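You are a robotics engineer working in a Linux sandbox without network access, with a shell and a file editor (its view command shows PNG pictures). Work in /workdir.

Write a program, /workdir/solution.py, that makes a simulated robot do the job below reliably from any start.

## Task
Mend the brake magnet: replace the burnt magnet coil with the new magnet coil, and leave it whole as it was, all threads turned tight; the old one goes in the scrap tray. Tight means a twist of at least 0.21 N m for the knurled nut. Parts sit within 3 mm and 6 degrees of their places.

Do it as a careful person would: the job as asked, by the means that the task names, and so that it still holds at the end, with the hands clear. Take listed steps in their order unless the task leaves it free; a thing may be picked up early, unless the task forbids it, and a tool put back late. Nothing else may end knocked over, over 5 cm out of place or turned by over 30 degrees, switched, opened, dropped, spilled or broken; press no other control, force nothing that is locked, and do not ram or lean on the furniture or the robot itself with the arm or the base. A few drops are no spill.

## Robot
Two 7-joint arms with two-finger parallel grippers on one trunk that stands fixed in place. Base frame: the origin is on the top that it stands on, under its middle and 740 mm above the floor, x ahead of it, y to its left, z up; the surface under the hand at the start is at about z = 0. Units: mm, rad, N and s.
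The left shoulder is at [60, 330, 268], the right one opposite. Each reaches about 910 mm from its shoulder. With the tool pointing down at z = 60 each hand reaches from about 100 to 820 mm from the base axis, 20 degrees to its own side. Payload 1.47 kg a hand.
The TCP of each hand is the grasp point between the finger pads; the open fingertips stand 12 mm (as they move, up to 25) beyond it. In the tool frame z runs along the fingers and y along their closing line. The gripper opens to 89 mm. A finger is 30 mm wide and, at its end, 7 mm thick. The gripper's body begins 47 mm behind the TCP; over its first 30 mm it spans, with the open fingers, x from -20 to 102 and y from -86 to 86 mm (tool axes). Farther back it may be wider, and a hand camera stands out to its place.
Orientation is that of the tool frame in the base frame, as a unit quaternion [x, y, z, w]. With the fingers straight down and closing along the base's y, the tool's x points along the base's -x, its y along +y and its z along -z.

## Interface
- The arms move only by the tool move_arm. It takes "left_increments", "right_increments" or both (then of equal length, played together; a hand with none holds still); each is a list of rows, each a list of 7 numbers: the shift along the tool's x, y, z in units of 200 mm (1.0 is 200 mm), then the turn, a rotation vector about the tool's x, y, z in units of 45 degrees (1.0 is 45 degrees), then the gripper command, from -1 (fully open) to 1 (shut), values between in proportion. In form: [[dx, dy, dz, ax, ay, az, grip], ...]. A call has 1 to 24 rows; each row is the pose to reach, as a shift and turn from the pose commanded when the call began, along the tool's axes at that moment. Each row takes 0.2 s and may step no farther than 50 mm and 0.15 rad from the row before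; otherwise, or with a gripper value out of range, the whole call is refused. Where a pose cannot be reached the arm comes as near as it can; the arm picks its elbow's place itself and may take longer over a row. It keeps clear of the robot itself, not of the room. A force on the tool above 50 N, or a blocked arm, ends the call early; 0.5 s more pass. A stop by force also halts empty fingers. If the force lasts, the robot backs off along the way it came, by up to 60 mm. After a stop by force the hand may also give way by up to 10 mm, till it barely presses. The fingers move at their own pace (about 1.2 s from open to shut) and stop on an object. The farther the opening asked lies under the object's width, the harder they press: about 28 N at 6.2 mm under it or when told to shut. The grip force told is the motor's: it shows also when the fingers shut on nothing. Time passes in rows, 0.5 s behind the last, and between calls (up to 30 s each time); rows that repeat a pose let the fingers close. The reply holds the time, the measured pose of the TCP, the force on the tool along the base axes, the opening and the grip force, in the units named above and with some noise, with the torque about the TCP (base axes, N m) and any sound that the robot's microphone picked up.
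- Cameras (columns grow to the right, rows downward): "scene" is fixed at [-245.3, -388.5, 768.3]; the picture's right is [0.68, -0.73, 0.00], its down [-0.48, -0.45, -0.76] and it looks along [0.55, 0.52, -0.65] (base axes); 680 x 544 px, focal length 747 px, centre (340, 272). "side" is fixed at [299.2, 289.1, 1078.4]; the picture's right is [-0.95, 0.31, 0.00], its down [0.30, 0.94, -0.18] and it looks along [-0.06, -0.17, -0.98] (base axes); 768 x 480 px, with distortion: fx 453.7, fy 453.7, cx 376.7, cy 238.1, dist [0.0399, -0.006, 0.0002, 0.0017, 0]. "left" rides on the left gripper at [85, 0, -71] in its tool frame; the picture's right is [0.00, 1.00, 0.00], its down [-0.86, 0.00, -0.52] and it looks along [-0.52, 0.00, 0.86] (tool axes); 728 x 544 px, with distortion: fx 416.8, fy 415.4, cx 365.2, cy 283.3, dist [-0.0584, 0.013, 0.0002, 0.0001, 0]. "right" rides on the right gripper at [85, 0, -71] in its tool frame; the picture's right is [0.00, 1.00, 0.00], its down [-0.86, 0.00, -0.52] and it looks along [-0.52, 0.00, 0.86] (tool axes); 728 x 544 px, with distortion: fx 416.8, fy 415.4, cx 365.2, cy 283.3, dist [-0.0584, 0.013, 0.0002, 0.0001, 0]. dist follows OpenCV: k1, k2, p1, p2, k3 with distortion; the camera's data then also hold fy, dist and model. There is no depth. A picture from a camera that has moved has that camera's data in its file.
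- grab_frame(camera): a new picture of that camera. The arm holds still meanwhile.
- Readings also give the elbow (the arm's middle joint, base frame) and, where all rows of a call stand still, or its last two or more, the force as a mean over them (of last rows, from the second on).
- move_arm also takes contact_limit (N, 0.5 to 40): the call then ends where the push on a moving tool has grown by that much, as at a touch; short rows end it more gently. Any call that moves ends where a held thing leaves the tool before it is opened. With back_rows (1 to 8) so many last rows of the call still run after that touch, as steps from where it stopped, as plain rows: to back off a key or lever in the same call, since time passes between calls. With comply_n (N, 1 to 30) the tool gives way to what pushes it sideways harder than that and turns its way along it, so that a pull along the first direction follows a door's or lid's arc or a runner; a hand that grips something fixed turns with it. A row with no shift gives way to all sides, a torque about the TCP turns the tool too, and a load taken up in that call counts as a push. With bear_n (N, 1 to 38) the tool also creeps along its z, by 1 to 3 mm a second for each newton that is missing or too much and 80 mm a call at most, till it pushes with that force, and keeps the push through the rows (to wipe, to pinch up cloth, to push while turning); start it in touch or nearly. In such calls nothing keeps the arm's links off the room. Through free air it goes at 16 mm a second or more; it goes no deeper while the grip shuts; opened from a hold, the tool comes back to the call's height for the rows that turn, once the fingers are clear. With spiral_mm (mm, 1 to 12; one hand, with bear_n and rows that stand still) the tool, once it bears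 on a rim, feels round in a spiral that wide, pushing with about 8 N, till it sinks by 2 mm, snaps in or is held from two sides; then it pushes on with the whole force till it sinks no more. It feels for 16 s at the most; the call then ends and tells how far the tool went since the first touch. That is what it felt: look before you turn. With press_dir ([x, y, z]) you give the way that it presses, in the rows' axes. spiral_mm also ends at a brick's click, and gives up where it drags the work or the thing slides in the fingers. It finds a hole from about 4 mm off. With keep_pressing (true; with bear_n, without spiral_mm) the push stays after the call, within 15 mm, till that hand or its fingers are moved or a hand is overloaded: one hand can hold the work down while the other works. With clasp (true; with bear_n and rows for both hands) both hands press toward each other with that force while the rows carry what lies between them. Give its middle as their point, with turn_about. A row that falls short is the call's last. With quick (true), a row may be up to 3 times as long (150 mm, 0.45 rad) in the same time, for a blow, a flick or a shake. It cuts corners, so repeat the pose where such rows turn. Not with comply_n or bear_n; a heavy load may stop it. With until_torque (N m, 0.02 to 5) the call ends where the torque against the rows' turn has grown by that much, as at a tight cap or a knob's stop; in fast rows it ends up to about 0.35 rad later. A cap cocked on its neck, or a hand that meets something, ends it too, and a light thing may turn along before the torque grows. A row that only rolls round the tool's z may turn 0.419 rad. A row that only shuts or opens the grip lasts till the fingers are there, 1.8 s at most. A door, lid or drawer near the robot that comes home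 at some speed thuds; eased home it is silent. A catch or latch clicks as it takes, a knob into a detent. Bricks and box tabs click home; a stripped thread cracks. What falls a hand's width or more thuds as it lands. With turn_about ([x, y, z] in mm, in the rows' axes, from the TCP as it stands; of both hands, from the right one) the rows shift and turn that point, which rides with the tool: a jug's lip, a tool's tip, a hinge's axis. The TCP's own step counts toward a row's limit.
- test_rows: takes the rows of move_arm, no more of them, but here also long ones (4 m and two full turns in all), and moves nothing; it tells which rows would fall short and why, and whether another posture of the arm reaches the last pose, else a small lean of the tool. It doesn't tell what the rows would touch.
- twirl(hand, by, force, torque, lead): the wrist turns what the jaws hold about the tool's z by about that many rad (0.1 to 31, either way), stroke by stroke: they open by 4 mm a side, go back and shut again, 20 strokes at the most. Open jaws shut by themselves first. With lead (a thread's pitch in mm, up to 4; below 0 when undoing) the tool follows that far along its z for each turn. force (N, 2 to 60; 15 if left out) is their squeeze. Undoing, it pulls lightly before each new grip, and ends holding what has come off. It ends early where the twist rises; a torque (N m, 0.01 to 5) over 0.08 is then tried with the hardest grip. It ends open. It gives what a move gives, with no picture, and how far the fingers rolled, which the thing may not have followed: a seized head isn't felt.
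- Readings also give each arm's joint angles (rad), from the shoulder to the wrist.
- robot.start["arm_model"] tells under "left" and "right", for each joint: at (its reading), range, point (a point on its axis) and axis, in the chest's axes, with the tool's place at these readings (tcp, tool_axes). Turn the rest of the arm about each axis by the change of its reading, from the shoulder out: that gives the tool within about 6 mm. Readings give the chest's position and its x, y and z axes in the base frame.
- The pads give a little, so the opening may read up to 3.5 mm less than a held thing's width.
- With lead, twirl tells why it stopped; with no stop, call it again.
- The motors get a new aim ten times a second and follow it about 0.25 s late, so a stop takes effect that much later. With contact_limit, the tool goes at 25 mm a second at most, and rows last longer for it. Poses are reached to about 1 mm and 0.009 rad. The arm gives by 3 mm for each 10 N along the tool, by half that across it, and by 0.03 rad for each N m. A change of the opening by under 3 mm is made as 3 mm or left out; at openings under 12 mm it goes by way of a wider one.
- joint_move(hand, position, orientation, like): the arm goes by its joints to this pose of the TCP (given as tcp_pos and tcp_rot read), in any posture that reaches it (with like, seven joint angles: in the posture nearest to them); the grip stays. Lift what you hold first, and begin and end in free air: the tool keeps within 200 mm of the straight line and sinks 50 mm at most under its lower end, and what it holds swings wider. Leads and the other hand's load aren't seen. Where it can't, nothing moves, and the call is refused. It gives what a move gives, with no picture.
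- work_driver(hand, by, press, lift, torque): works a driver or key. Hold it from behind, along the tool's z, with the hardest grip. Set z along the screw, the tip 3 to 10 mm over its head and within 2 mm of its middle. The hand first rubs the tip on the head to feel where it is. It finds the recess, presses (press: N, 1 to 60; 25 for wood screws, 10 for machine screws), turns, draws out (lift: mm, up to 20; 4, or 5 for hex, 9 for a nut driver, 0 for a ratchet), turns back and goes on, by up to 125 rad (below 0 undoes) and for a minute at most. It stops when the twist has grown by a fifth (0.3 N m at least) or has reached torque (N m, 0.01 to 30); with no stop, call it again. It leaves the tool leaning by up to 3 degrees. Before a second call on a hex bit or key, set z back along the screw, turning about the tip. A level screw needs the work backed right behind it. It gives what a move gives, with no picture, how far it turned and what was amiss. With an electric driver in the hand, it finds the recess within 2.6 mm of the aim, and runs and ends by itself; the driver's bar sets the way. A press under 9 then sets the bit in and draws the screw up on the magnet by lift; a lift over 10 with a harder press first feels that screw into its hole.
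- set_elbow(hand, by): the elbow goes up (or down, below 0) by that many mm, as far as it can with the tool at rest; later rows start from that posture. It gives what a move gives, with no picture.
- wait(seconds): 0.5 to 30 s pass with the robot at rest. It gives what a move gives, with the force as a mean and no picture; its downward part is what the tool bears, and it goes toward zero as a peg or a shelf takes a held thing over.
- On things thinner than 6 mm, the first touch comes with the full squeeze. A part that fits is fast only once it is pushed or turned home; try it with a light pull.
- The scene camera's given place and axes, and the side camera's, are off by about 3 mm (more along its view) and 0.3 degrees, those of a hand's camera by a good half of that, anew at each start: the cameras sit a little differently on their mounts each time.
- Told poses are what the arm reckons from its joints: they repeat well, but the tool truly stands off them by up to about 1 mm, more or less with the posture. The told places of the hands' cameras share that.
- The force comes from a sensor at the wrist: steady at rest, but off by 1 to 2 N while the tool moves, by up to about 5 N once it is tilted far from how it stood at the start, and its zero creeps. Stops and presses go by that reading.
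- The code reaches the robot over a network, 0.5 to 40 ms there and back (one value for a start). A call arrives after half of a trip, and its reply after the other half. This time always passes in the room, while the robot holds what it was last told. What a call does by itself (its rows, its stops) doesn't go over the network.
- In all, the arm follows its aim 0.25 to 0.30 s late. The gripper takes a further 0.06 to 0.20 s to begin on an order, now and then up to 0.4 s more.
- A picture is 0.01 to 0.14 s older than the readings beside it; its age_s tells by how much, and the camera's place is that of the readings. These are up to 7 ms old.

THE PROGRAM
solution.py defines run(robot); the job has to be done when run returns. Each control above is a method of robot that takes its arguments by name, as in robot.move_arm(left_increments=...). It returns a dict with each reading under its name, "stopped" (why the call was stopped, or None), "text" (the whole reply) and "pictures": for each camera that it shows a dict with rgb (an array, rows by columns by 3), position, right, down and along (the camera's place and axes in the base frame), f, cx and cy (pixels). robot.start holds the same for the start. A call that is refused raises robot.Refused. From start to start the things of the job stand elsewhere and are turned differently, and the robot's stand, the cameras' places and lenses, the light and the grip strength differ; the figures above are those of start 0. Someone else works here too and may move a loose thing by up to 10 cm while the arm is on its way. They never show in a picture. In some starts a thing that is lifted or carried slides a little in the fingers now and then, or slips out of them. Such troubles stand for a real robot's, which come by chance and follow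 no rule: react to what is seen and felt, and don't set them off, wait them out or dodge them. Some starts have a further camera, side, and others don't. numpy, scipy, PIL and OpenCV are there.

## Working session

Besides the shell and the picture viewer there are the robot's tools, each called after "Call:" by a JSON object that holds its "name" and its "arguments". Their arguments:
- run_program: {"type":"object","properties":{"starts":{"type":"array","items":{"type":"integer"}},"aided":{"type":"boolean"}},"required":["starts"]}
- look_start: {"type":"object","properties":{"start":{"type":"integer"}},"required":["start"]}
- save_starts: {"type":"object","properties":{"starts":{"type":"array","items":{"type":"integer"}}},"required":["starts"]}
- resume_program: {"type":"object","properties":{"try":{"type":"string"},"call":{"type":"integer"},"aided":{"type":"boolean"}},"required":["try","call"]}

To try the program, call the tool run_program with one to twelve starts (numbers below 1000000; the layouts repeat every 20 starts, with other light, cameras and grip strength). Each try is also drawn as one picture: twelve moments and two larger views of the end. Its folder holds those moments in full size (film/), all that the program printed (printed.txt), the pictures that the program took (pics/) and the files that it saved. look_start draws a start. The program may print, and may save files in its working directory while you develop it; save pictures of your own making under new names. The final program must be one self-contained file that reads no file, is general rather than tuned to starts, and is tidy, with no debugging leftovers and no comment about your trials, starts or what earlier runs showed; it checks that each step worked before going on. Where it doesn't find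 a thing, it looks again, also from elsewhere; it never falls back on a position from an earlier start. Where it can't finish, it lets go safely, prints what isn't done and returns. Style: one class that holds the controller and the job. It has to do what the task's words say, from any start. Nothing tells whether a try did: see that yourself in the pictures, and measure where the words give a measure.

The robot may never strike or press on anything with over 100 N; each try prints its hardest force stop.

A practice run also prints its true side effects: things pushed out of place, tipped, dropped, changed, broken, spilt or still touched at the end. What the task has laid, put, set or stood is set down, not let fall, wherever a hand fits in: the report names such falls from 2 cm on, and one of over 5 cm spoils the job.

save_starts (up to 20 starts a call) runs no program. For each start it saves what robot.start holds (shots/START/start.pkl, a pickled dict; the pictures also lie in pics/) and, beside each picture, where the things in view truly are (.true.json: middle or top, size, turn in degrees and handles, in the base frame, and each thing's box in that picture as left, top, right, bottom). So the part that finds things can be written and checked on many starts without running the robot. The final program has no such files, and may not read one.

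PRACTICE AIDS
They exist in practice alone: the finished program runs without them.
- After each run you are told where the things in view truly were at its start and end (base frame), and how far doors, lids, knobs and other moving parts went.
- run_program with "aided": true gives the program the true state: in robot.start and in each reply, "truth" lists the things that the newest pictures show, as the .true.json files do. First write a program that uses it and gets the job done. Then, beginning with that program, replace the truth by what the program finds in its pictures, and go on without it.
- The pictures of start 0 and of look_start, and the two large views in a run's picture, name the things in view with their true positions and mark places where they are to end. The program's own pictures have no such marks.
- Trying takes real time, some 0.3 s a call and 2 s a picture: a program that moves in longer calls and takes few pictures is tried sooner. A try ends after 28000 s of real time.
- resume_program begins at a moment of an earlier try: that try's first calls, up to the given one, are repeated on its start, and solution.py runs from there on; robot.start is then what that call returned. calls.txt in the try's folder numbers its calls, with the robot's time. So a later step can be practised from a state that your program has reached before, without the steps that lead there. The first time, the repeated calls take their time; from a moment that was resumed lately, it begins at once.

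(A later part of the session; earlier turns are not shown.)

```bash
cd /workdir && cat src/c_motion.py src/b_vision.py
```

```text
    # ------------------------------------------------------------------ moving

    @property
    def arm(self):
        return self.arms[self.hand]

    def reading(self, name):
        return np.array(self.reply[f"{self.hand}_{name}"], float)

    def tcp(self):
        matrix = pose(*self.reading("tcp_pos"))
        matrix[:3, :3] = Rotation.from_quat(self.reading("tcp_rot")).as_matrix()
        return matrix

    def rows(self, poses, openings):
        """The argument of move_arm or test_rows that leads through these poses."""
        rows, turn = [], np.zeros(3)
        for target, opening in zip(poses, openings):
            shift, short_way = np.split(twist_of(inv(self.arm.aim) @ target), 2)
            long_way = short_way * (1 - 2 * np.pi / (norm(short_way) or 1.0))
            turn = long_way if norm(long_way - turn) < norm(short_way - turn) else short_way
            rows.append(np.r_[shift / 200, turn / (np.pi / 4), 1 - 2 * opening / OPEN].round(6).tolist())
        return {f"{self.hand}_increments": rows}

    def play(self, poses, openings=None, **options):
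        """One call of move_arm; tells whether it ended early: at a touch, a twist or the end of its reach."""
        arm = self.arm
        openings = openings or [arm.opening] * len(poses)
        self.reply = self.robot.move_arm(**self.rows(poses, openings), **options)
        arm.opening = openings[-1]
        stopped = self.reply["stopped"] or ""
        if "out of reach" in self.reply["text"] and distance(poses[-1], self.tcp()) > 4:
            stopped += " out of reach"
        if "row's line" in stopped:
            way = poses[-1][:3, 3] - arm.aim[:3, 3]
            share = (self.tcp() - arm.aim)[:3, 3] @ way / max(way @ way, 1e-6)
            arm.aim = pose(*share * way) @ arm.aim
        elif "bear_n" in options:
            arm.aim = pose(z=-0.3 * max(0.0, self.reading("contact_force")[2])) @ self.tcp()
        else:
            arm.aim = self.tcp() if stopped else poses[-1]
        if self.load and ("left the tool" in stopped or self.reading("width") < self.load.width - 5):
            part, self.load = self.load.part, None
            self.lose(part, arm.aim, "slipped out of the fingers")
        if "passed its limit" in stopped or "blocked" in stopped:
            raise Setback("the hand met something")
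        return bool(stopped)

    def lose(self, part, near, why):
        """Give up what is known of a thing's pose, and with it the step in hand."""
        self.where[part.name], self.lost_near[part.name] = None, near[:2, 3]
        raise Setback(f"the {part.name} {why}")

    def jaws(self, opening):
        """Bring the fingers to an opening (0 is the full squeeze); returns their measured width."""
        self.play([self.arm.aim], [min(opening, OPEN)])
        return float(self.reading("width"))

    def polar(self, target, near=0.0, hand=None):
        """A tool pose as radius and bearing from the shoulder, height, wrist spin and tilt."""
        offset = target[:2, 3] - self.arms[hand or self.hand].shoulder
        bearing, yaw = angle_of(offset), angle_of(target[:, 1]) + 90
        tilt = twist_of(inv(pose(yaw=yaw, roll=180)) @ target)[3:]
        return np.r_[norm(offset), bearing, target[2, 3], near + wrapped(yaw - bearing - near), tilt]

    def from_polar(self, radius, bearing, height, spin, *tilt):
        x, y = self.arm.shoulder + radius * pose(yaw=bearing)[:2, 0]
        return pose(x, y, height, bearing + spin, roll=180) @ screw(np.r_[0, 0, 0, tilt or (0, 0, 0)])

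    def route(self, goals, step, turn):
        """Poses through the goals, on arcs round the shoulder and within the wrist's range."""
        poses = []
        here = self.polar(self.arm.aim, self.arm.side * np.degrees(self.reading("joint angles")[6]))
        for goal in goals:
            there = self.polar(goal)
            change = there - here
            length = norm([change[0], np.radians(change[1]) * max(here[0], there[0]), change[2]])
            angle = np.radians(abs(change[1] + change[3])) + 1.1 * norm(change[4:])
            count = int(max(length / step, angle / turn) + 0.98)
            poses += [self.from_polar(*here + change * number / count) for number in range(1, count + 1)]
            here = there
        return poses[:-1] + goals[-1:]

    def drawn_in(self, tool):
        """A tool pose, shifted toward the middle of the table till it can turn clear of the other arm."""
        while norm(tool[:2, 3] - self.arm.shoulder * (1, -1)) < 260:
            way = (280, 0) - tool[:2, 3]
            tool = pose(*10 * way / norm(way)) @ tool
        return tool

    def over_all(self, goals):
        """Waypoints that lead up, through the goals over all that stands on the way, and down."""
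        body = self.hand_points(self.arm.opening)
        if self.load:
            half = self.load.part.size / 2
            body = np.vstack([body, moved(self.load.held, lattice(-half, half, 15))])
        points = np.vstack([moved(at_height(tool, 0.0), body) for tool in self.route(goals, 25.0, 0.25)])
        level = np.clip(np.max(self.tops(points) + 13 - points[:, 2]), HOVER, HIGH)
        return [at_height(tool, max(level, tool[2, 3])) for tool in (self.arm.aim, *goals)] + goals[-1:]

    def ways_to(self, goal):
        """Lists of waypoints to a goal: the direct one, and a detour if the other arm is near."""
        here = self.arm.aim
        if norm(goal[:2, 3] - here[:2, 3]) < 12 and norm(twist_of(inv(here) @ goal)[3:]) < 0.2:
            return [[goal]]
        detour = [self.drawn_in(here), self.drawn_in(goal), goal]
        near_other_arm = detour[0] is not here or detour[1] is not goal
        return [self.over_all(goals) for goals in ([goal], detour)[:1 + near_other_arm]]

    def can_follow(self, goals):
        poses = self.route(goals, 150.0, 0.7)
        try:
            text = self.robot.test_rows(**self.rows(poses, [self.arm.opening] * len(poses)))["text"]
        except self.robot.Refused:
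            return False
        return "fall short" not in text

    def reachable(self, goal, *further):
        return (max(abs(self.polar(target)[3]) for target in (goal, *further)) < 170
                and any(self.can_follow(way + list(further)) for way in self.ways_to(goal)))

    def follow(self, goals):
        """Go through the goals; slowly and ready to stop where the air has not been seen to be free."""
        body = self.hand_points(self.arm.opening)
        route = self.route(goals, 30.0 if self.load else 42.0, 0.135)
        if len(route) > 6 and abs(self.reading("joint angles")[2]) > 0.45:
            self.reply = self.robot.set_elbow(hand=self.hand, by=150)
        for doubtful, poses in groupby(route, lambda tool: self.strange[self.cells_of(moved(tool, body))].any()):
            poses = list(poses)
            if doubtful:
                held_up = any(self.slide(tool, 3.0, contact_limit=7) for tool in poses)
            else:
                held_up = any(self.play(poses[first:first + 20]) for first in range(0, len(poses), 20))
            if held_up:
                raise Setback("the hand was held up on its way")

    def travel(self, goal):
        """Go through free air. What the arm then reads keeps the commanded pose in step."""
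        for _ in range(3):
            ways = self.ways_to(goal)
            self.follow(ways[0] if len(ways) == 1 or self.can_follow(ways[0]) else ways[1])
            gap = twist_of(inv(goal) @ self.tcp())
            if norm(gap[:3]) < 3 and norm(gap[3:]) < 0.03:
                self.arm.aim = goal @ screw(0.25 * gap)
                return
            self.arm.aim = self.tcp()
        raise Setback("the arm did not get where it was sent")

    def slide(self, goal, step, **options):
        """Go straight to a goal of like orientation; tells whether a touch ended the move."""
        start = self.arm.aim
        change = twist_of(inv(start) @ goal)
        count = int(max(norm(change[:3]) / step, norm(change[3:]) / 0.1)) + 1
        poses = [start @ screw(change * number / count) for number in range(1, count + 1)]
        return any(self.play(poses[first:first + 24], **options) for first in range(0, count, 24))

    def lower(self, goal, limit, step=2.0, beyond=5.0):
        """Go down, a little beyond the goal, till something bears; returns the height left over it."""
        height = self.tcp()[2, 3] - goal[2, 3]
        for _ in range(6):
            touched = self.slide(pose(z=-beyond) @ goal, step, contact_limit=limit)
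            before, height = height, self.tcp()[2, 3] - goal[2, 3]
            if not touched or height < 2.0 or before - height < 0.7:
                break
        return height

    def rise_to(self, height):
        if self.arm.aim[2, 3] < height - 1:
            self.slide(at_height(self.arm.aim, height), 20.0)

    def swing_to(self, bearing):
        """Take the empty hand to this bearing, high over the table and with the elbow straight up."""
        if self.arm.aim[2, 3] < HIGH - 5:
            self.travel(self.drawn_in(self.arm.aim))
        self.rise_to(HIGH + 20)
        goal = self.from_polar(380.0, bearing, HIGH + 30, 0.0)
        try:
            self.reply = self.robot.joint_move(
                hand=self.hand, position=goal[:3, 3].tolist(),
                orientation=Rotation.from_matrix(goal[:3, :3]).as_quat().tolist(),
                like=[-self.arm.side * np.radians(bearing), -0.4, 0.0, 2.0, 0.0, 1.5, 0.0])
            self.arm.aim = self.tcp()
        except self.robot.Refused:
            self.travel(goal)

    def use(self, hand):
        """Work with this hand from now on, in a good posture; the other is put out of its way."""
        changed = hand != self.hand
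        if changed:
            self.swing_to(70.0 * self.arm.side)
            self.hand = hand
        if changed or abs(self.reading("joint angles")[2]) > 1.2:
            self.swing_to(-45.0 * self.arm.side)

    # ------------------------------------------------------------------ room to move

    def boxes(self, without=None):
        """(pose, low corner, high corner) of everything whose place is known."""
        boxes = [] if self.magnet is None else [(self.magnet, *np.array(box, float)) for box in CORE]
        for part in PARTS:
            where, half = self.where[part.name], part.size / 2
            if where is None or part is without:
                continue
            if part is TRAY:
                inner = np.diag(part.size - 3)
                boxes += [(where, wall - half, half) for wall in inner[:2]]
                boxes += [(where, -half, half - wall) for wall in inner]
            else:
                boxes.append((where, -half, half))
        return boxes

    def gaps(self, points, without=None):
        """How far each point is from the nearest known thing."""
        gaps = np.full(points.shape[:-1], np.inf)
        for where, low, high in self.boxes(without):
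            local = moved(inv(where), points)
            gaps = np.minimum(gaps, norm(local - np.clip(local, low, high), axis=-1))
        return gaps

    def from_bases(self, points):
        """How far each point is from the axis of the nearest of the robot's feet."""
        bases = [arm.shoulder for arm in self.arms.values()] + [(0, 0)]
        return np.min([norm(points[..., :2] - base, axis=-1) for base in bases], axis=0)

    def map_room(self, view):
        """Mark the air through which a view sees bare table.

        Small green patches don't count as table, and specks on it do. Whatever air is left, and is
        joined to the table away from the known things, counts as strange.
        """
        patches = ndimage.label(view.colours["table"])[0]
        table = np.isin(patches, patches[ndimage.minimum_filter(patches, 51) > 0])
        specks = ndimage.label(~table)[0]
        margin = ndimage.distance_transform_edt(table | (np.bincount(specks.ravel())[specks] < 80))
        unknown = ~self.open_air
        scale = norm(AIR[unknown] - view.told[:3, 3], axis=1) / view.focus[0]
        self.open_air[unknown] = self.sample(view, margin, AIR[unknown]) * scale > CELL / 2
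        outside = (self.from_bases(AIR[:, :, 0]) > 130) & (AIR[:, :, 0, 0] > 100)
        layer = self.gaps(AIR[:, :, 0]) > 25
        for level in range(AIR.shape[2] - 1):
            layer = ndimage.maximum_filter(layer, 3 if level % 2 else 1) & outside & ~self.open_air[:, :, level]
            self.strange[:, :, level] = layer

    @staticmethod
    def cells_of(points):
        """The indices into AIR of these points."""
        index = np.round((points - AIR[0, 0, 0]) / CELL).astype(int)
        return tuple(np.clip(index, 0, np.array(AIR.shape[:3]) - 1).T)

    def tops(self, points):
        """How high anything, known or strange, may stand near each point."""
        skyline = (self.strange * (AIR[..., 2] + CELL / 2)).max(2)
        tops = ndimage.maximum_filter(skyline, 5)[self.cells_of(points)[:2]]
        for where, low, high in self.boxes():
            corners = moved(where, lattice(low, high, 1e3))
            near = np.all(((points > corners.min(0) - 15) & (points < corners.max(0) + 15))[:, :2], axis=1)
            tops[near] = np.maximum(tops[near], corners[:, 2].max())
        return tops

    @staticmethod
    def finger_reach(opening):
        """How far the fingertips stand beyond the TCP."""
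        return np.interp(opening, (30, 57, 75, OPEN), (25, 22, 21, 13))

    def hand_points(self, opening):
        """Points that fill the fingers, the gripper, its camera and the wrist, in the tool frame."""
        pad = opening / 2
        finger = np.vstack([lattice((-15, pad, 8), (15, pad + 8, self.finger_reach(opening)), 8),
                            lattice((-15, pad, -8), (15, pad + 15, 8), 8),
                            lattice((-18, pad, -47), (18, pad + 40, -15), 11)])
        return np.vstack([finger, finger * (1, -1, 1), lattice((-22, -75, -77), (22, 75, -47), 11),
                          lattice((22, -28, -100), (106, 28, -47), 11),
                          lattice((-42, -55, -160), (42, 55, -77), 14),
                          lattice((-45, -45, -260), (45, 45, -180), 30)])

    def crowding(self, tool, opening, part, hand=None):
        """How doubtful it is that hand and forearm fit in at this pose: 0 if they do, infinite if not."""
        body, wrist = self.hand_points(opening), moved(tool, np.array([0, 0, -180]))
        inward = pose(*wrist, angle_of(self.arms[hand or self.hand].shoulder - wrist[:2]), pitch=-10)
        points = np.vstack([moved(tool @ pose(z=-back), body) for back in (0, 30, 70, 120)]
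                           + [moved(inward, lattice((60, -60, -10), (300, 60, 20), 15))])
        gap = self.gaps(points[points[:, 2] < 200], part).min(initial=np.inf)
        if gap < 1.0 or np.any(points[:, 2] < 0.0):
            return np.inf
        unseen = np.mean([self.strange[self.cells_of(points + side)].sum() for side in lattice((-7, -7, 0), (7, 7, 0), 14)])
        return min(unseen / 10, 6.0) + unseen / 200 + max(0.0, 6.0 - gap)

    def is_bare(self, part, where):
        """Whether the table is free under and round a part at this pose."""
        half = part.size / 2 + 10
        points = moved(where, lattice(-half, half, 8)) * (1, 1, 0)
        return self.open_air[self.cells_of(points)].all() and self.gaps(points, part).min() > 0

    def parking_places(self, part):
        """Places for a part on bare table where the right hand can take it again, best first."""
        free = self.open_air[:, :, 0] & ~self.strange[:, :, :8].any(2)
        room = CELL * ndimage.distance_transform_edt(free).ravel()
        cells = AIR[:, :, 0].reshape(-1, 3)
        room = np.minimum(room, self.gaps(cells, part) - 10)
        reach = norm(cells[:, :2] - self.arms["right"].shoulder, axis=1)
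        cost = norm(cells[:, :2] - self.arm.aim[:2, 3], axis=1) - 3 * np.minimum(room, 55 + part.size[0] / 2)
        cost[(room < part.size[1] / 2 + 10) | (reach > 620)] = np.inf
        cost[(self.from_bases(cells) < 230) | (cells[:, 0] < 140)] = np.inf
        while np.isfinite(cost.min()):
            x, y, _ = spot = cells[np.argmin(cost)]
            cost[norm(cells - spot, axis=1) < 25] = np.inf
            yield x, y
    # ------------------------------------------------------------------ pictures

    @staticmethod
    def read_picture(picture, camera):
        """A view: the picture, its lens, its told pose and what colour each pixel has."""
        axes = np.array([picture["right"], picture["down"], picture["along"]], float).T
        told = pose(*picture["position"])
        told[:3, :3] = Rotation.from_matrix(axes).as_matrix()
        image = np.asarray(picture["rgb"], np.float32)
        tones = np.log(cv2.GaussianBlur(image, (0, 0), 0.8) + 6.0)
        red, green, blue = cv2.split(tones)
        cool, warm = green - red, green - blue
        table = (cool > 0.16) & (warm > 0.15 * cool) & (warm < cool + 0.15) & (green > 3.8)
        light = green - (np.median(green[table]) if table.any() else 4.8)
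        plain = (abs(cool) < 0.17) & (warm > -0.12) & (warm < 0.4)
        colours = {"table": table,
                   "brass": (warm > 0.33) & (cool < 0.08) & (cool > -0.4) & (light > -0.9),
                   "red": (cool < -0.3) & (warm < 0.35) & (red > 4.0),
                   "cream": plain & (light > -0.05),
                   "steel": plain & (light > -0.8),
                   "burnt": (cool < 0.03) & (cool > -0.45) & (light < -0.35)}
        return Record(camera=camera, told=told, image=image, tones=tones, colours=colours,
                      size=np.array(image.shape[1::-1]),
                      focus=np.array([picture["f"], picture.get("fy", picture["f"])], float),
                      centre=np.array([picture["cx"], picture["cy"]], float),
                      dist=np.array(picture.get("dist", np.zeros(5)), float))

    def camera_pose(self, view):
        return view.told @ screw(self.camera_error[view.camera])

    def project(self, view, points, camera=None):
        """Pixels of base-frame points, and which of them lie in the picture."""
        local = moved(inv(self.camera_pose(view) if camera is None else camera), points)
        x, y = np.moveaxis(local[..., :2] / np.maximum(local[..., 2:], 1.0), -1, 0)
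        k1, k2, p1, p2, k3 = view.dist
        square = x * x + y * y
        gain = 1 + square * (k1 + square * (k2 + square * k3))
        pixels = np.stack([x * gain + 2 * p1 * x * y + p2 * (square + 2 * x * x),
                           y * gain + 2 * p2 * x * y + p1 * (square + 2 * y * y)], -1)
        pixels = pixels * view.focus + view.centre
        inside = np.all((pixels > 1) & (pixels < view.size - 2), -1)
        return pixels, inside & (local[..., 2] > 20) & (square < 2)

    def sample(self, view, layer, points):
        """What a layer of the view holds in each point's line of sight; 0 outside the picture."""
        pixels, inside = self.project(view, points)
        values = np.zeros(inside.shape + layer.shape[2:], layer.dtype)
        column, row = pixels[inside].round().astype(int).T
        values[inside] = layer[row, column]
        return values

    def shows(self, view, colour, points):
        return self.sample(view, view.colours[colour], points)

    def detect(self, view, face, frame, low, high):
        """The best matches (score, pose) of a face on a thing whose middle is in a frame's xy plane.

        The picture is redrawn as seen square on to the face's plane, between the corners low
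        and high, and searched for the face's edges and colour at every turn.
        """
        radii = norm(face.points[:, :2], axis=1)
        step = max(1.5, radii.max() / 30)
        half = int(radii.max() / step) + 2
        xs, ys = (np.arange(a - half * step, b + half * step, step) for a, b in zip(low, high))
        plane = moved(frame, np.stack(np.meshgrid(xs, ys, [face.top]), -1)[:, :, 0])
        colour = self.shows(view, face.colour, plane).astype(np.float32)
        if colour.sum() * step ** 2 < 0.6 * len(face.area):
            return []
        pixels, inside = self.project(view, plane)
        picture = cv2.remap(np.sqrt(view.image), pixels.astype(np.float32), None, cv2.INTER_LINEAR,
                            borderMode=cv2.BORDER_REPLICATE)
        picture = cv2.GaussianBlur(picture, (0, 0), 0.8)
        slope = cv2.Sobel(picture, -1, 1, 0) + 1j * cv2.Sobel(picture, -1, 0, 1)
        field = (slope ** 2).sum(-1) * inside
        field /= abs(field) + 30.0
        layers = [layer.astype(np.float32) for layer in (field.real, field.imag)] + [colour]

        def respond(layer, points, weights):
            kernel = np.zeros((2 * half + 1, 2 * half + 1), np.float32)
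            column, row = (points / step + half).round().astype(int).T
            np.add.at(kernel, (row, column), weights / len(points))
            return cv2.filter2D(layer, -1, kernel, borderType=cv2.BORDER_CONSTANT)

        best, best_yaw = np.zeros(colour.shape), np.zeros(colour.shape)
        for yaw in np.arange(0, 180, 180 if face.round else 150 * step / radii.max()):
            turn = pose(yaw=yaw)[:2, :2].T
            points = face.points[:, :2] @ turn
            direction = (face.normals[:, :2] @ turn @ (1, 1j)) ** 2
            edges = respond(layers[0], points, direction.real) + respond(layers[1], points, direction.imag)
            score = edges * respond(layers[2], face.area[:, :2] @ turn, 1.0)
            best_yaw[score > best] = yaw
            best = np.maximum(best, score)
        peaks = (best > 0.3) & (best >= cv2.dilate(best, np.ones((half, half))))
        matches = [(best[r, c], frame @ pose(xs[c], ys[r], 0, best_yaw[r, c])) for r, c in np.argwhere(peaks)]
        return sorted(matches, key=lambda match: -match[0])[:3]

    def trace_edges(self, view, face, where, reach):
        """Find the face's edges in a view within reach of where they are expected.

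        Returns the model points, the pixels found, the edges' normals in mm per pixel and weights.
        """
        eye = moved(inv(where), self.camera_pose(view)[:3, 3])
        facing = ((eye - face.points) * face.normals).sum(1) > 0
        points = face.points - np.outer(facing * face.side, (0, 0, 1))
        offsets = np.arange(-reach - 0.6, reach + 0.61, 0.1)
        along = np.cross(face.normals, (0, 0, 1))
        probes = (points[:, None, None] + offsets[:, None, None] * face.normals[:, None, None]
                  + np.linspace(-1, 1, 5)[:, None] * along[:, None, None])
        pixels, inside = self.project(view, moved(where, probes))
        profile = cv2.remap(view.image, pixels.reshape(len(points), -1, 2).astype(np.float32),
                            None, cv2.INTER_LINEAR).reshape(*inside.shape, 3).mean(2)
        middle = pixels[:, :, 2]
        scale = norm(middle[:, -1] - middle[:, 0], axis=1) / (offsets[-1] - offsets[0])
        width = max(1.5, 8.0 / np.median(scale))
        smooth = cv2.GaussianBlur(profile, (0, 1), width, borderType=cv2.BORDER_REPLICATE)
        contrast = norm(np.gradient(smooth, axis=1), axis=2) * width * 2.5
        peak = np.argmax(contrast * np.exp(-0.5 * (offsets / reach) ** 2), axis=1)
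        rows = np.arange(len(points))
        for _ in range(4):
            around = np.clip(peak[:, None] + (-1, 0, 1), 0, len(offsets) - 1)
            peak = around[rows, np.argmax(contrast[rows[:, None], around], axis=1)]
        tangent = pixels[rows, peak, -1] - pixels[rows, peak, 0]
        normal = tangent[:, ::-1] * (1, -1) / (norm(tangent, axis=1) * scale + 1e-9)[:, None]
        strength = contrast[rows, peak] ** 2 / (profile.mean((1, 2)) + 10)
        weight = strength / (strength + 4.0) * inside.all((1, 2))
        return points, middle[rows, peak], normal, weight

    def fit(self, views, faces, start, spread, reach=4.0, calibrate=False):
        """Refine a pose so that the faces' edges meet those in the views: (pose, quality).

        faces holds (face, its pose in the fitted frame) and spread how far each of the six
        pose values may stray. With calibrate, the camera's mounting error is fitted as well.
        """
        camera = views[0].camera
        prior = np.r_[spread, [2.0] * 3 + [0.004] * 3 if calibrate else []] ** -2.0
        values = np.zeros(len(prior))

        def misses(values, traces):
            where = start @ screw(values[:6])
            error = screw(values[6:] if calibrate else self.camera_error[camera])
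            return np.concatenate([
                ((self.project(view, moved(where @ mount, points), view.told @ error)[0] - found) * normal).sum(1)
                for view, mount, points, found, normal, _ in traces])

        for reach in (reach, 0.6 * reach, 0.3 * reach + 0.4, 0.9, 0.7):
            traces = [(view, mount, *self.trace_edges(view, shape, start @ screw(values[:6]) @ mount, reach))
                      for view in views for shape, mount in faces]
            strength = np.concatenate([trace[-1] for trace in traces])
            for _ in range(3):
                miss = misses(values, traces)
                slopes = np.array([misses(values + step, traces) - miss for step in 1e-4 * np.eye(len(values))]) / 1e-4
                weighted = slopes * strength / (1 + (miss / (0.35 * reach)) ** 2) / 0.5 ** 2
                values -= np.linalg.solve(weighted @ slopes.T + np.diag(prior), weighted @ miss + prior * values)
            if calibrate:
                self.camera_error[camera] = values[6:].copy()
        return start @ screw(values[:6]), np.mean(strength * (abs(misses(values, traces)) < 0.5))
```

```bash
cd /workdir && cat src/d_find.py; cat dev/mk.sh dev/lg.sh dev/ed.py; ls dev
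```

```text
    # ------------------------------------------------------------------ finding things

    def picture(self, camera=None):
        camera = camera or self.hand
        view = self.read_picture(self.robot.grab_frame(camera=camera)["pictures"][camera], camera)
        self.map_room(view)
        return view

    def survey(self):
        """Views of the whole work area, from the hand and from the fixed cameras."""
        self.jaws(OPEN)
        views = []
        for x, y, yaw in SURVEY:
            station = pose(x, -self.arm.side * y, HIGH, -self.arm.side * yaw, roll=180)
            if self.reachable(station):
                self.travel(station)
                views.append(self.picture())
        return views + [self.picture(camera) for camera in self.camera_error if camera not in self.arms]

    def look_from(self, place, spin, height, shift):
        """A view of a place from one side; None if the hand can't get there."""
        tool = pose(*place, height, angle_of(place - self.arm.shoulder) + spin, roll=180) @ pose(x=shift)
        if self.crowding(tool, self.arm.opening, None) > 0.5 or not self.reachable(tool):
            return None
        self.travel(tool)
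        return self.picture()

    def look_at(self, place, height, shift=0.0):
        """A view of a place from the handiest side; None if there is none."""
        spins = [self.polar(self.arm.aim)[3], 0, 60, -60, 120, -120, 160, -160]
        views = (self.look_from(place, spin, *offset) for offset in ((height, shift), (HIGH, 60), (HIGH, 150))
                 for spin in spins)
        return next((view for view in views if view), None)

    def look_round(self, place):
        """Views of a place from all sides that the hand can get to."""
        self.jaws(OPEN)
        views = [self.look_from(place, spin, 230.0, 70.0) or self.look_from(place, spin, 300.0, 20.0)
                 for spin in np.arange(-150, 151, 60) * (-1 if self.polar(self.arm.aim)[3] > 0 else 1)]
        return [view for view in views if view]

    def measure(self, view, face, guess, spread):
        """Fit a face to a view: its pose, and how well its edges, colour and holes agree (0 if not)."""
        where, edges = self.fit([view], [(face, np.eye(4))], guess, spread)
        colour = self.shows(view, face.colour, moved(where, face.area)).mean()
        area, holes = (self.sample(view, view.tones, moved(where, points)) for points in (face.area, face.holes))
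        unlike = [norm(tones - np.median(area, axis=0), axis=1) > 0.45 for tones in (area, holes)]
        contrast = unlike[1].mean() - unlike[0].mean() if len(holes) else 1.0
        self.last = edges, colour, contrast  #DEV
        return where, edges * contrast if edges > 0.2 and colour > 0.45 and contrast > 0.2 else 0.0

    def matches(self, views, part, height, near=None, radius=140.0):
        """Where the views seem to show a level part with its middle at this height, likeliest first."""
        low, high = WORK_AREA if near is None else (near - radius, near + radius)
        found = [(*match, view) for view in views for match in self.detect(view, part.face, pose(z=height), low, high)]
        return sorted(found, key=lambda match: -match[0])

    def shows_tabs(self, view, where):
        """Whether a view shows the two brass terminals on the top of the new coil at this pose."""
        warm, tab = view.tones @ (0, 1, -1), lattice(*TAB, 0.5)
        flange, *tabs = (self.sample(view, warm, moved(where, points))
                         for points in (NEW.face.area, tab, tab * (-1, -1, 1)))
        return np.max(tabs, axis=1).min() > np.median(flange) + 0.04

    def way_up(self, views, part, where):
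        """The pose of a part whose face was seen here. Only the new coil's top and bottom differ."""
        if part is NEW and not any(self.shows_tabs(view, where) for view in views):
            return where @ pose(roll=180)
        return where

    def spot(self, views, part, near=None):
        """The pose of a thing that lies flat on the table, in the best of these views.

        A part that is not expected near a given place has to have bare table round it.
        """
        rim = part.face.points[:, :2] + 15 * part.face.normals[:, :2]
        for score, guess, view in self.matches(views, part, part.size[2] / 2, near)[:4]:
            where, quality = self.measure(view, part.face, guess, LEVEL)
            around = moved(at_height(where, 0.0), np.c_[rim, np.zeros(len(rim))])
            sure = score > 0.45 and self.shows(view, "table", around).mean() > 0.15
            if quality > (0.2 if near is not None else 0.3) and (sure or near is not None or part is TRAY):
                return self.way_up([view], part, where)
        return None

    def likely_places(self, views, part, near):
        """Up to three points, clear of the known things, where the views agree on a part's colour."""
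        cells = lattice((-150, -150, 4), (150, 150, 160), 6).reshape(51, 51, 27, 3) + (*near, 0)
        votes = np.mean([self.shows(view, part.face.colour, cells) for view in views], axis=0) ** 4
        votes = ndimage.gaussian_filter(votes * (self.gaps(cells) > 2), part.size.min() / 18, mode="constant")
        for _ in range(3):
            if votes.max() > 0.02:
                place = cells.reshape(-1, 3)[np.argmax(votes)]
                votes[norm(cells - place, axis=-1) < 0.4 * part.size.max()] = 0
                yield place

    def facing(self, views, where):
        """The views that have the top of a thing at this pose in sight, the squarest first."""
        eyes = [moved(inv(where), self.camera_pose(view)[:3, 3]) for view in views]
        ranked = sorted(zip(views, [eye[2] / norm(eye) for eye in eyes]), key=lambda pair: -pair[1])
        return [view for view, square in ranked if square > 0.25 and self.project(view, where[:3, 3])[1]]

    def guesses(self, views, part, near):
        """Rough poses of a part near this place: level on the table or on its seat, then at any slant."""
        for height in (part.size[2] / 2, part.seat):
            yield from (match[1] for match in self.matches(views, part, height, near)[:3])
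        half = np.full(2, 0.3 * part.size.max() + 10)
        slants = [pose(yaw=yaw, pitch=tilt) for tilt, count in ((0, 1), (22, 6), (45, 10), (68, 14), (90, 16))
                  for yaw in np.arange(count) * 360 / count]
        for place in self.likely_places(views, part, near):
            found = [match for frame in pose(*place) @ slants for view in self.facing(views, frame)[:2]
                     for match in self.detect(view, part.face, frame, -half, half)]
            yield from (match[1] for match in sorted(found, key=lambda match: -match[0])[:4])

    def refine(self, views, part, where, spread):
        """Fit a part to the views together; returns its pose and how well the best three bear it out."""
        for _ in range(2):
            showing = self.facing(views, where)[:4]
            if len(showing) < 2:
                return where, 0.0
            where = self.fit(showing, [(part.face, np.eye(4))], where, spread)[0]
        scores = []
        for side in (where, where @ pose(roll=180)):
            fits = [self.measure(view, part.face, side, np.multiply(LEVEL, 0.25)) for view in self.facing(views, side)]
            scores += [quality / (1 + (distance(side, seen) / 3) ** 4) for seen, quality in fits]
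        return where, sum(sorted(scores)[-3:]) / min(3, len(views))

    def at_rest(self, part, where):
        """The level pose on its seat, in the tray or on the table that is close to this one, if any."""
        tray, height = self.where[TRAY.name], part.size[2] / 2
        if norm((where - self.magnet)[:2, 3]) < 5:
            height = part.seat
        elif tray is not None and np.all(abs((inv(tray) @ where)[:2, 3]) < TRAY.size[:2] / 2):
            height += TRAY_FLOOR
        if where[2, 2] > 0.95 and abs(where[2, 3] - height) < 8:
            return pose(*where[:2, 3], height, angle_of(where[:, 0]))
        return None

    def make_out(self, views, part, near):
        """The pose of a part that lies near this place in whatever way, or None."""
        best, best_score = None, 0.2
        for guess in self.guesses(views, part, near) if len(views) > 1 else ():
            where, score = self.refine(views, part, guess, (8, 8, 8, 0.25, 0.25, 0.2))
            print("   candidate", twist_of(where)[:3], where[:3, 2], round(score, 2))  #DEV
            level = self.at_rest(part, where)
            if level is not None:
                level, level_score = self.refine(views, part, level, LEVEL)
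                print("       level", twist_of(level)[:3], round(level_score, 2))  #DEV
                if 1.15 * level_score > score:
                    where, score = level, 1.15 * level_score
            if score > best_score:
                best, best_score = where, score
            if score > 0.55:
                break
        return None if best is None else self.way_up(self.facing(views, best)[:4], part, best)

    def search(self, part):
        """Look for a thing where it was lost, then all over the table, then from the other hand."""
        print(f"looking for the {part.name}")
        near = self.lost_near[part.name]
        if self.load:
            self.park()
        for hand in (self.hand, "right", "left"):
            self.use(hand)
            if part is TRAY:
                yield self.spot(self.survey(), part)
                continue
            yield self.make_out(self.look_round(near), part, near)
            views = self.survey()
            yield self.spot(views, part)
            for place in [*self.likely_places(views, part, near), self.magnet[:3, 3]]:
                yield self.make_out(self.look_round(place[:2]), part, place[:2])

    def locate(self, part):
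        """The pose of a thing that is not in the hand; it is looked for if it was lost."""
        if self.where[part.name] is None:
            self.where[part.name] = next((where for where in self.search(part) if where is not None), None)
            print("   found", None if self.where[part.name] is None else self.where[part.name][:3, 2:].T)  #DEV
        if self.where[part.name] is None:
            raise RuntimeError(f"the {part.name} was not found")
        return self.where[part.name]

    def find_everything(self):
        self.hand = "left"
        for hand in ("right", "left", "right"):
            self.use(hand)
            views = self.survey()
            for part in (NEW, TRAY):
                if self.where[part.name] is None:
                    self.where[part.name] = self.spot(views, part)
            if self.magnet is None:
                guesses = [guess for _, guess, _ in self.matches(views, NUT, NUT.seat)[:6]]
                self.use("right")
                any(self.gauge_magnet(guess[:2, 3]) for guess in guesses)
            missing = [part.name for part in (NUT, NEW, TRAY) if self.where[part.name] is None]
            if not missing:
                return
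        raise RuntimeError("not found: " + ", ".join(missing))

    def gauge_magnet(self, place):
        """Measure the magnet, and with it the hand camera's mounting, from several sides."""
        faces = [(part.face, pose(z=part.seat)) for part in (NUT, BAR)]
        spread = (5, 5, 0.15, 1e-3, 1e-3, 0.1)
        view = self.look_at(place, 230.0)
        nuts = self.matches([view], NUT, NUT.seat, place, 40.0) if view else []
        bars = self.matches([view], BAR, BAR.seat, nuts[0][1][:2, 3], 6.0) if nuts else []
        if not bars:
            return False
        magnet, quality = self.fit([view], faces, pose(z=-BAR.seat) @ bars[0][1], spread)
        if quality < 0.3:
            return False
        for spin in (-10, -35, 15, -60, 40):
            self.sweep = angle_of(magnet[:2, 3] - self.arm.shoulder) + spin
            stations = [pose(*magnet[:2, 3], 160, self.sweep + share * STROKE, roll=180) for share in (0.5, 0, -0.5)]
            if self.reachable(*stations, at_height(stations[-1], NUT.seat + NUT_GRIP)):
                break
        views = [view]
        for station in stations:
            self.travel(station)
            views.append(self.picture())
        magnet, quality = self.fit(views, faces, pose(*magnet[:2, 3], 0, angle_of(magnet[:, 0])), spread, calibrate=True)
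        if quality < 0.4:
            self.camera_error[self.hand] = np.zeros(6)
            return False
        self.magnet = pose(*magnet[:3, 3], angle_of(magnet[:, 0]))
        for part in (NUT, BAR, OLD):
            self.where[part.name] = self.seat_of(part)
        return True

    def seat_of(self, part):
        return self.magnet @ pose(z=part.seat)

    def holding(self, part):
        return self.load is not None and self.load.part is part

    def on_stud(self, part, rise):
        """Whether a part sits square on the magnet, at most so high over its seat."""
        if self.holding(part):
            return False
        where = inv(self.seat_of(part)) @ self.locate(part)
        square = where[2, 2] > 0.995 and (part is NUT or abs(where[0, 0]) > 0.995)
        return square and norm(where[:2, 3]) < 2.5 and -3 < where[2, 3] < rise

    def on_table(self, part):
        """Whether a part lies flat on the table."""
        return not self.holding(part) and abs(self.locate(part)[2, 3] - part.size[2] / 2) < 0.5

cd /workdir
cat src/a_head.py src/b_vision.py src/c_motion.py src/d_find.py src/e_handle.py > src/all.py
if [ "$1" = final ]; then grep -v '#DEV' src/all.py > solution.py; else cat src/all.py dev/trace.py $1 > solution.py; fi
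python3 -c "import ast;ast.parse(open('solution.py').read())" && wc -l solution.py
# compact log
sed -e 's/stopped in row \([0-9]*\) ([a-z]* hand): /STOP\1 /' -e 's/; the commanded pose.*//' -e 's/the force on the tool changed by as much as was asked/touch/' -e "s/{'camera': '\([a-z]*\)'}/\1/" -e 's/, /,/g' -e 's/ g=[0-9.]*//' $1/trace.txt | sed -e "s/ stops so far[^N]*N//" | cut -c1-${2:-190}
import glob
def sub(a,b,n=1):
    hit=0
    for f in sorted(glob.glob('/workdir/src/[a-e]_*.py')):
        s=open(f).read()
        if a in s:
            hit+=s.count(a); open(f,'w').write(s.replace(a,b))
    if hit!=n: print('!! hits',hit,'for',a[:70])
base.py
base2.py
cam.py
col.py
crop.py
e1.py
e10.py
e2.py
e3.py
e4.py
e5.py
e6.py
e7.py
e8.py
e9.py
ed.py
grid.py
groups.py
lg.sh
m1.py
m2.py
mk.sh
mont.py
off.py
summ.py
t1.py
t2.py
t3.py
t_cast.py
t_comp.py
t_grip.py
t_make.py
t_map.py
t_park.py
t_sky.py
t_tab.py
t_tab2.py
t_tray.py
trace.py
x_elbow.py
x_env.py
x_wrap.py
```

```bash
cd /workdir && cat dev/trace.py; ls runs/027_start2; sh dev/lg.sh runs/027_start2 220 | awk '/^ *#?29[0-9]|^ *#?30[0-9]|^ *#?31[0-5]/{p=1} p' | head -70
```

```text
_log = open('trace.txt', 'w'); _print = print
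def print(*a):
    _print(*a, file=_log, flush=True)
    if not str(a[0]).startswith((' ', 'done', 'looking')): _print(*a)


class _Trace:
    def __init__(s, r):
        s.r = r; s.start = r.start; s.Refused = r.Refused; s.n = 0; s.seen = {}; s.m = None
        np.set_printoptions(precision=2, suppress=True, linewidth=250)
    def __getattr__(s, name):
        import sys
        def f(**k):
            fr = sys._getframe(1); st = []
            while fr and len(st) < 4:
                if fr.f_code.co_name[0] != '<' and fr.f_code.co_name not in ('play', 'attempt', 'run', 'follow'): st.append(fr.f_code.co_name)
                if fr.f_code.co_name == 'attempt': break
                fr = fr.f_back
            st = '<'.join(st); s.n += 1
            try: r = getattr(s.r, name)(**k)
            except s.Refused as e:
                print(f"  .{s.n} REFUSED {name} {st} {e}"); raise
            h = k.get('hand') or ('left' if 'left_increments' in k else 'right')
            if name in ('move_arm', 'joint_move', 'set_elbow'):
                R = Rotation.from_quat(r[h + '_tcp_rot']).as_matrix()
                extra = [l for l in r['text'].split('\n') if not l.startswith(('time_s', 'left_', 'right_', 'chest', 'left joints allow', 'right joints allow', 'stops so far', 'truth'))]
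                print(f"  .{s.n} {r['time_s']:.0f}s {h[0]} {st} n{len(k.get(h + '_increments', ''))} p={r[h + '_tcp_pos']} yaw={angle_of(R[:, 1]) + 90:.1f} t={tilt_of(R):.0f} F={r[h + '_contact_force']} Tz={r[h + '_wrist_torque'][2]} w={r[h + '_width']} q3={r[h + '_joint angles'][2]:.1f}", *[e[:170] for e in extra])
            elif name == 'test_rows':
                if 'short' in r['text']: print(f"  .{s.n} test {st} {r['text'][r['text'].find('('):][:120]}")
            else:
                print(f"  .{s.n} pic {k['camera']} {st}")
                for t in r.get('truth') or []:
                    m = s.m
                    if 'centre' in t and t['name'] in ('leaflet', 'brake motor', 'end shield', 'scrap tray', 'hook-up chart'):
                        now = (t['centre'], t['yaw'], t['tilt']); was = s.seen.setdefault(t['name'], now); s.seen[t['name']] = now
                        if now != was: print('MOVED', t['name'], was, now, 'by call', s.n)
                    if 'centre' in t and m.load and t['name'] == m.load.part.name.replace('new', 'magnet').replace('burnt', 'burnt magnet'):
                        print('   TRUE held', moved(inv(m.tcp()), np.array(t['centre'])), t['tilt'])
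                    elif 'centre' in t and 'look_round' in st and m.where.get(t['name'].replace('burnt magnet', 'burnt').replace('magnet', 'new'), 0) is None:
                        print('   TRUE', {a: b for a, b in t.items() if a not in ('box', 'size')})
            return r
        return f


def _make(robot, cls=MagnetRepair):
    t = _Trace(robot); t.m = cls(t); return t.m


def run(robot):
    import time
    t = time.time(); m = _make(robot)
    try: m.run()
    finally:
        print(' magnet', None if m.magnet is None else twist_of(m.magnet), 'cam', m.camera_error['right'] * np.repeat([1, 57.3], 3), 'real', time.time() - t)
calls.txt
film
film.png
pics
printed.txt
solution.py
trace.txt
```

```bash
cd /workdir && sh dev/lg.sh runs/027_start2 260 | awk '/^  \.28[5-9] /{p=1} p' | head -60; sed -n 292,305p runs/027_start2/calls.txt | cut -c1-400
```

```text
  .285 435s r travel<approach<pick<fetch n1 p=[291.2,180.6,170.1] yaw=90.0 t=0 F=[0.2,-0.1,0.0] Tz=-0.01 w=42.7 q3=0.3
  .286 441s r slide<pick<fetch<bring_over_stud n24 p=[290.5,181.3,26.3] yaw=90.1 t=0 F=[0.2,-0.3,0.2] Tz=-0.02 w=42.7 q3=0.2
  .287 442s r jaws<pick<fetch<bring_over_stud n1 p=[290.5,181.1,26.7] yaw=90.1 t=0 F=[0.0,-0.2,0.2] Tz=-0.01 w=29.3 q3=0.2
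  .289 445s r slide<lift<pick<fetch n12 p=[290.5,180.9,170.6] yaw=90.1 t=0 F=[0.4,0.0,-0.3] Tz=-0.01 w=29.3 q3=0.3
  .291 450s r travel<bring_over_stud<set_nut_on_stud<screw_nut_on n20 p=[194.5,48.7,175.6] yaw=239.1 t=0 F=[0.2,0.0,-0.8] Tz=-0.01 w=29.3 q3=0.5
  .292 pic right picture<see_in_hand<regauge<bring_over_stud
   TRUE held [ 0.81 -0.   19.6 ] 180
   in hand knurled nut [-0.32  0.35  1.48 -0.   -2.23 -0.  ] 0.82
   held [-0.22  0.35 21.2 ] [ 0.04 -0.   -1.  ]
  .293 451s r travel<bring_over_stud<set_nut_on_stud<screw_nut_on n1 p=[195.3,49.2,151.9] yaw=239.2 t=2 F=[0.1,0.2,-0.5] Tz=0.0 w=29.3 q3=0.5
  .294 453s r slide<lower<set_nut_on_stud<screw_nut_on n9 p=[195.3,50.0,140.7] yaw=239.2 t=2 F=[1.3,1.5,0.1] Tz=-0.02 w=29.3 q3=0.5 STOP9 touch
  .295 454s r slide<lower<set_nut_on_stud<screw_nut_on n4 p=[195.7,50.4,140.1] yaw=239.2 t=2 F=[2.2,3.3,-2.0] Tz=-0.02 w=29.3 q3=0.5 STOP3 touch
  .296 473s r feel_in<set_nut_on_stud<screw_nut_on n3 p=[195.7,51.1,128.0] yaw=239.7 t=3 F=[1.9,1.3,3.4] Tz=-0.02 w=29.3 q3=0.5 the right tool went since the first touch: [-0.2,0.9,-0.8]
   entered -2.189155759406759
  .297 475s r jaws<let_go<set_nut_on_stud<screw_nut_on n1 p=[195.7,51.0,127.9] yaw=239.7 t=3 F=[0.1,-0.1,-0.1] Tz=-0.02 w=42.7 q3=0.5
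  .298 476s r slide<let_go<set_nut_on_stud<screw_nut_on n2 p=[196.4,51.0,168.9] yaw=239.7 t=3 F=[0.0,-0.1,0.0] Tz=-0.02 w=42.7 q3=0.5
  .299 477s r jaws<nut_rise<screw_nut_on n1 p=[196.2,51.4,168.8] yaw=239.7 t=3 F=[0.0,0.0,0.0] Tz=-0.02 w=40.1 q3=0.5
  .300 478s r travel<nut_rise<screw_nut_on n0 p=[196.2,51.4,168.8] yaw=239.7 t=3 F=[0.1,0.0,0.0] Tz=-0.02 w=40.1 q3=0.5 right hand out of reach,approached as far as the arm can: row 1
  .301 482s r travel<nut_rise<screw_nut_on n20 p=[195.0,49.1,168.1] yaw=90.3 t=1 F=[0.2,-0.1,0.2] Tz=-0.01 w=40.1 q3=0.7
  .302 486s r travel<nut_rise<screw_nut_on n16 p=[194.2,47.7,168.8] yaw=-29.0 t=0 F=[0.7,-0.2,0.2] Tz=-0.02 w=40.1 q3=1.0
  .303 pic right picture<nut_rise<screw_nut_on
   rise 0.31234481457723007 0.7094890116193161
  .304 487s r jaws<straddle_nut<take_nut<screw_nut_on n1 p=[194.2,47.6,168.8] yaw=-28.7 t=0 F=[0.3,-0.1,0.1] Tz=-0.02 w=40.1 q3=1.0
  .305 488s r travel<straddle_nut<take_nut<screw_nut_on n0 p=[194.0,47.7,168.7] yaw=-28.7 t=0 F=[0.1,-0.1,0.1] Tz=-0.01 w=40.1 q3=0.7 right hand out of reach,approached as far as the arm can: row 1
  .306 493s r travel<straddle_nut<take_nut<screw_nut_on n20 p=[194.6,47.9,168.8] yaw=119.7 t=0 F=[0.5,-0.3,0.1] Tz=-0.02 w=40.1 q3=0.5
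  .307 494s r travel<straddle_nut<take_nut<screw_nut_on n5 p=[193.9,47.7,147.9] yaw=149.4 t=0 F=[0.2,-0.3,0.1] Tz=-0.03 w=40.1 q3=0.4
  .308 496s r slide<lower<straddle_nut<take_nut n5 p=[194.4,48.1,127.8] yaw=149.4 t=0 F=[0.1,-0.3,0.1] Tz=-0.02 w=40.1 q3=0.5
  .309 497s r jaws<take_nut<screw_nut_on n1 p=[194.6,49.2,128.4] yaw=149.3 t=0 F=[1.7,2.6,0.0] Tz=-0.02 w=29.3 q3=0.5
  .310 499s r screw_nut_on n8 p=[194.7,49.2,128.3] yaw=-29.0 t=0 F=[0.8,3.5,1.4] Tz=-0.01 w=29.3 q3=0.6
  .311 503s r take_nut<screw_nut_on n10 p=[194.6,49.1,128.0] yaw=149.1 t=0 F=[1.4,2.2,0.2] Tz=-0.02 w=29.3 q3=0.5
  .312 505s r screw_nut_on n8 p=[195.0,48.9,128.1] yaw=-29.0 t=0 F=[1.4,2.2,2.5] Tz=-0.04 w=29.3 q3=0.6
  .313 507s r jaws<straddle_nut<take_nut<screw_nut_on n1 p=[194.2,48.3,126.7] yaw=-29.0 t=0 F=[0.2,0.0,0.1] Tz=-0.01 w=40.1 q3=0.6
  .314 507s r straddle_nut<take_nut<screw_nut_on n0 p=[194.3,48.4,126.8] yaw=-29.0 t=0 F=[0.2,-0.1,0.1] Tz=-0.01 w=40.1 q3=0.6 right hand out of reach,approached as far as the arm can: row 1
  .315 512s r straddle_nut<take_nut<screw_nut_on n20 p=[194.3,48.4,127.1] yaw=126.3 t=0 F=[0.1,-0.1,0.1] Tz=-0.02 w=40.1 q3=0.5
  .316 513s r straddle_nut<take_nut<screw_nut_on n3 p=[194.6,48.4,127.0] yaw=149.1 t=0 F=[0.1,-0.1,0.1] Tz=-0.01 w=40.1 q3=0.5
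  .317 514s r jaws<take_nut<screw_nut_on n1 p=[194.8,49.0,128.4] yaw=149.1 t=0 F=[1.3,2.4,0.4] Tz=0.0 w=29.3 q3=0.5
  .318 517s r screw_nut_on n8 p=[194.4,49.2,128.3] yaw=-29.0 t=0 F=[1.2,3.7,1.9] Tz=-0.02 w=29.3 q3=0.7
  .319 518s r jaws<straddle_nut<take_nut<screw_nut_on n1 p=[194.3,49.2,128.3] yaw=-29.3 t=0 F=[0.3,0.0,0.2] Tz=-0.03 w=40.1 q3=0.7
  .320 519s r straddle_nut<take_nut<screw_nut_on n0 p=[194.4,49.2,128.3] yaw=-29.3 t=0 F=[0.3,0.1,0.1] Tz=-0.03 w=40.1 q3=0.7 right hand out of reach,approached as far as the arm can: row 1
  .321 524s r straddle_nut<take_nut<screw_nut_on n20 p=[194.6,48.3,127.2] yaw=126.3 t=0 F=[0.1,-0.1,0.2] Tz=-0.02 w=40.1 q3=0.5
  .322 525s r straddle_nut<take_nut<screw_nut_on n3 p=[194.8,47.6,127.1] yaw=149.3 t=0 F=[0.2,-0.1,0.2] Tz=-0.02 w=40.1 q3=0.5
  .323 526s r jaws<take_nut<screw_nut_on n1 p=[194.6,49.0,127.5] yaw=149.4 t=0 F=[0.9,4.1,0.0] Tz=0.0 w=29.3 q3=0.5
  .324 528s r screw_nut_on n8 p=[195.2,48.8,127.7] yaw=-28.8 t=0 F=[0.6,2.8,1.5] Tz=-0.02 w=29.3 q3=0.7
  .325 530s r jaws<straddle_nut<take_nut<screw_nut_on n1 p=[194.5,47.9,127.1] yaw=-29.0 t=0 F=[0.3,-0.1,0.2] Tz=-0.02 w=40.1 q3=0.7
  .326 530s r straddle_nut<take_nut<screw_nut_on n0 p=[194.4,47.8,127.1] yaw=-29.0 t=0 F=[0.1,0.0,0.0] Tz=-0.02 w=40.1 q3=0.7 right hand out of reach,approached as far as the arm can: row 1
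  .327 535s r straddle_nut<take_nut<screw_nut_on n20 p=[194.5,48.3,126.9] yaw=126.3 t=0 F=[0.3,-0.3,0.1] Tz=-0.02 w=40.1 q3=0.5
  .328 536s r straddle_nut<take_nut<screw_nut_on n3 p=[194.3,48.3,127.6] yaw=149.3 t=0 F=[0.1,-0.2,0.2] Tz=-0.02 w=40.1 q3=0.5
  .329 537s r jaws<take_nut<screw_nut_on n1 p=[194.7,49.1,128.3] yaw=149.1 t=0 F=[1.3,2.3,0.2] Tz=-0.02 w=28.8 q3=0.5
  .330 540s r screw_nut_on n8 p=[195.1,48.8,128.2] yaw=-29.0 t=0 F=[1.7,2.3,2.0] Tz=-0.03 w=28.8 q3=0.7
  .331 540s r jaws<tighten<screw_nut_on n1 p=[194.4,48.2,126.9] yaw=-29.0 t=0 F=[0.2,-0.2,0.0] Tz=-0.01 w=40.1 q3=0.7
  .332 541s r jaws<straddle_nut<take_nut<tighten n1 p=[194.4,48.3,127.0] yaw=-29.0 t=0 F=[0.2,-0.1,-0.1] Tz=-0.01 w=40.1 q3=0.7
  .333 542s r straddle_nut<take_nut<tighten<screw_nut_on n0 p=[194.4,48.3,127.0] yaw=-29.0 t=0 F=[0.2,-0.2,0.0] Tz=-0.01 w=40.1 q3=0.7 right hand out of reach,approached as far as the arm can: row 1
  .334 547s r straddle_nut<take_nut<tighten<screw_nut_on n20 p=[194.3,48.1,127.2] yaw=125.9 t=0 F=[0.1,0.0,0.2] Tz=0.0 w=40.1 q3=0.5
  .335 548s r straddle_nut<take_nut<tighten<screw_nut_on n3 p=[194.5,48.1,127.2] yaw=149.3 t=0 F=[0.2,-0.3,0.1] Tz=-0.02 w=40.1 q3=0.5
  .336 549s r jaws<take_nut<tighten<screw_nut_on n1 p=[194.6,49.0,127.8] yaw=149.3 t=0 F=[1.2,2.5,0.0] Tz=-0.02 w=28.3 q3=0.5
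  .337 553s r tighten<screw_nut_on n17 p=[194.5,49.0,127.8] yaw=23.1 t=0 F=[1.6,1.9,1.1] Tz=-0.02 w=28.3 q3=0.6
  .338 554s r tighten<screw_nut_on n1 p=[194.5,49.0,127.8] yaw=19.1 t=0 F=[2.1,3.0,0.2] Tz=-0.01 w=28.3 q3=0.6
  .339 554s r tighten<screw_nut_on n1 p=[194.6,49.0,127.9] yaw=15.1 t=0 F=[0.8,4.0,-0.1] Tz=-0.02 w=28.3 q3=0.6
  .340 555s r tighten<screw_nut_on n1 p=[194.6,48.9,127.9] yaw=11.4 t=0 F=[1.2,4.4,0.1] Tz=-0.01 w=28.3 q3=0.6
  .341 556s r tighten<screw_nut_on n1 p=[194.5,49.0,128.0] yaw=7.2 t=0 F=[1.4,3.9,0.2] Tz=-0.01 w=28.3 q3=0.7
292 450.0 s grab_frame
293 451.2 s move_arm
294 453.4 s move_arm
295 454.5 s move_arm
296 473.1 s move_arm
297 474.6 s move_arm
298 475.6 s move_arm
299 476.9 s move_arm
300 477.7 s set_elbow
301 482.3 s move_arm
302 486.0 s move_arm
303 486.0 s grab_frame
304 487.1 s move_arm
305 488.2 s set_elbow
```

```bash
cd /workdir && cat dev/crop.py; ls runs/027_start2/pics | tail -12; tail -5 runs/027_start2/trace.txt | cut -c1-250; cat runs/027_start2/printed.txt | tail
```

```text
exec(open('/workdir/dev/off.py').read())
run=sys.argv[1]; c=np.array(eval(sys.argv[2]),float); ns=[int(a) for a in sys.argv[3:]]
ps=[p for p in pics(run)]
ps.sort(key=lambda p:int(p.split('/')[-1].split('_')[0]))
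log=[l for l in open(f'/workdir/runs/{run}/trace.txt') if ' pic ' in l]
num=[int(l.split()[0][1:]) for l in log]
import os; W=int(os.environ.get("W",200)); out=[]
for n in ns:
    v=P(ps[num.index(n)]); u,_=M.project(v,c); im=v.image.astype(np.uint8)[:,:,::-1]
    out.append(cv2.resize(cv2.getRectSubPix(im,(W,W),tuple(u.astype(float))),None,fx=300/W,fy=300/W,interpolation=cv2.INTER_CUBIC))
out+= [out[0]*0]*(-len(out)%6 if len(out)>6 else 0)
cv2.imwrite('/workdir/view/m.png',np.vstack([np.hstack(out[k:k+6]) for k in range(0,len(out),6)]))
517_right.json
517_right.png
604_right.json
604_right.png
690_right.json
690_right.png
780_right.json
780_right.png
871_right.json
871_right.png
960_right.json
960_right.png
stopped: it went wrong too often
not done: screw the nut on tight
  .1162 1727s r jaws<stand_clear<_run_code<_run_module_as_main n1 p=[194.5, 49.3, 170.2] yaw=-16.9 t=0 F=[0.2, 0.1, 0.1] Tz=-0.01 w=54.5 q3=0.6
  .1163 1729s r slide<rise_to<_run_code<_run_module_as_main n7 p=[195.4, 48.9, 300.1] yaw=-16.9 t=0 F=[0.2, 0.0, 0.2] Tz=0.0 w=54.5 q3=0.5
 magnet [194.8   48.98  -0.     0.     0.     1.57] cam [-2.2  -0.03 -0.39 -0.37 -0.21 -0.02] real 1786.659351348877
trying again: the nut took a twist of only 0.02 N m
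trying again: the nut took a twist of only 0.02 N m
trying again: the nut took a twist of only 0.01 N m
trying again: the nut took a twist of only 0.01 N m
trying again: the nut took a twist of only 0.02 N m
trying again: the nut took a twist of only 0.03 N m
trying again: the nut took a twist of only 0.02 N m
trying again: the nut took a twist of only 0.01 N m
stopped: it went wrong too often
not done: screw the nut on tight
```

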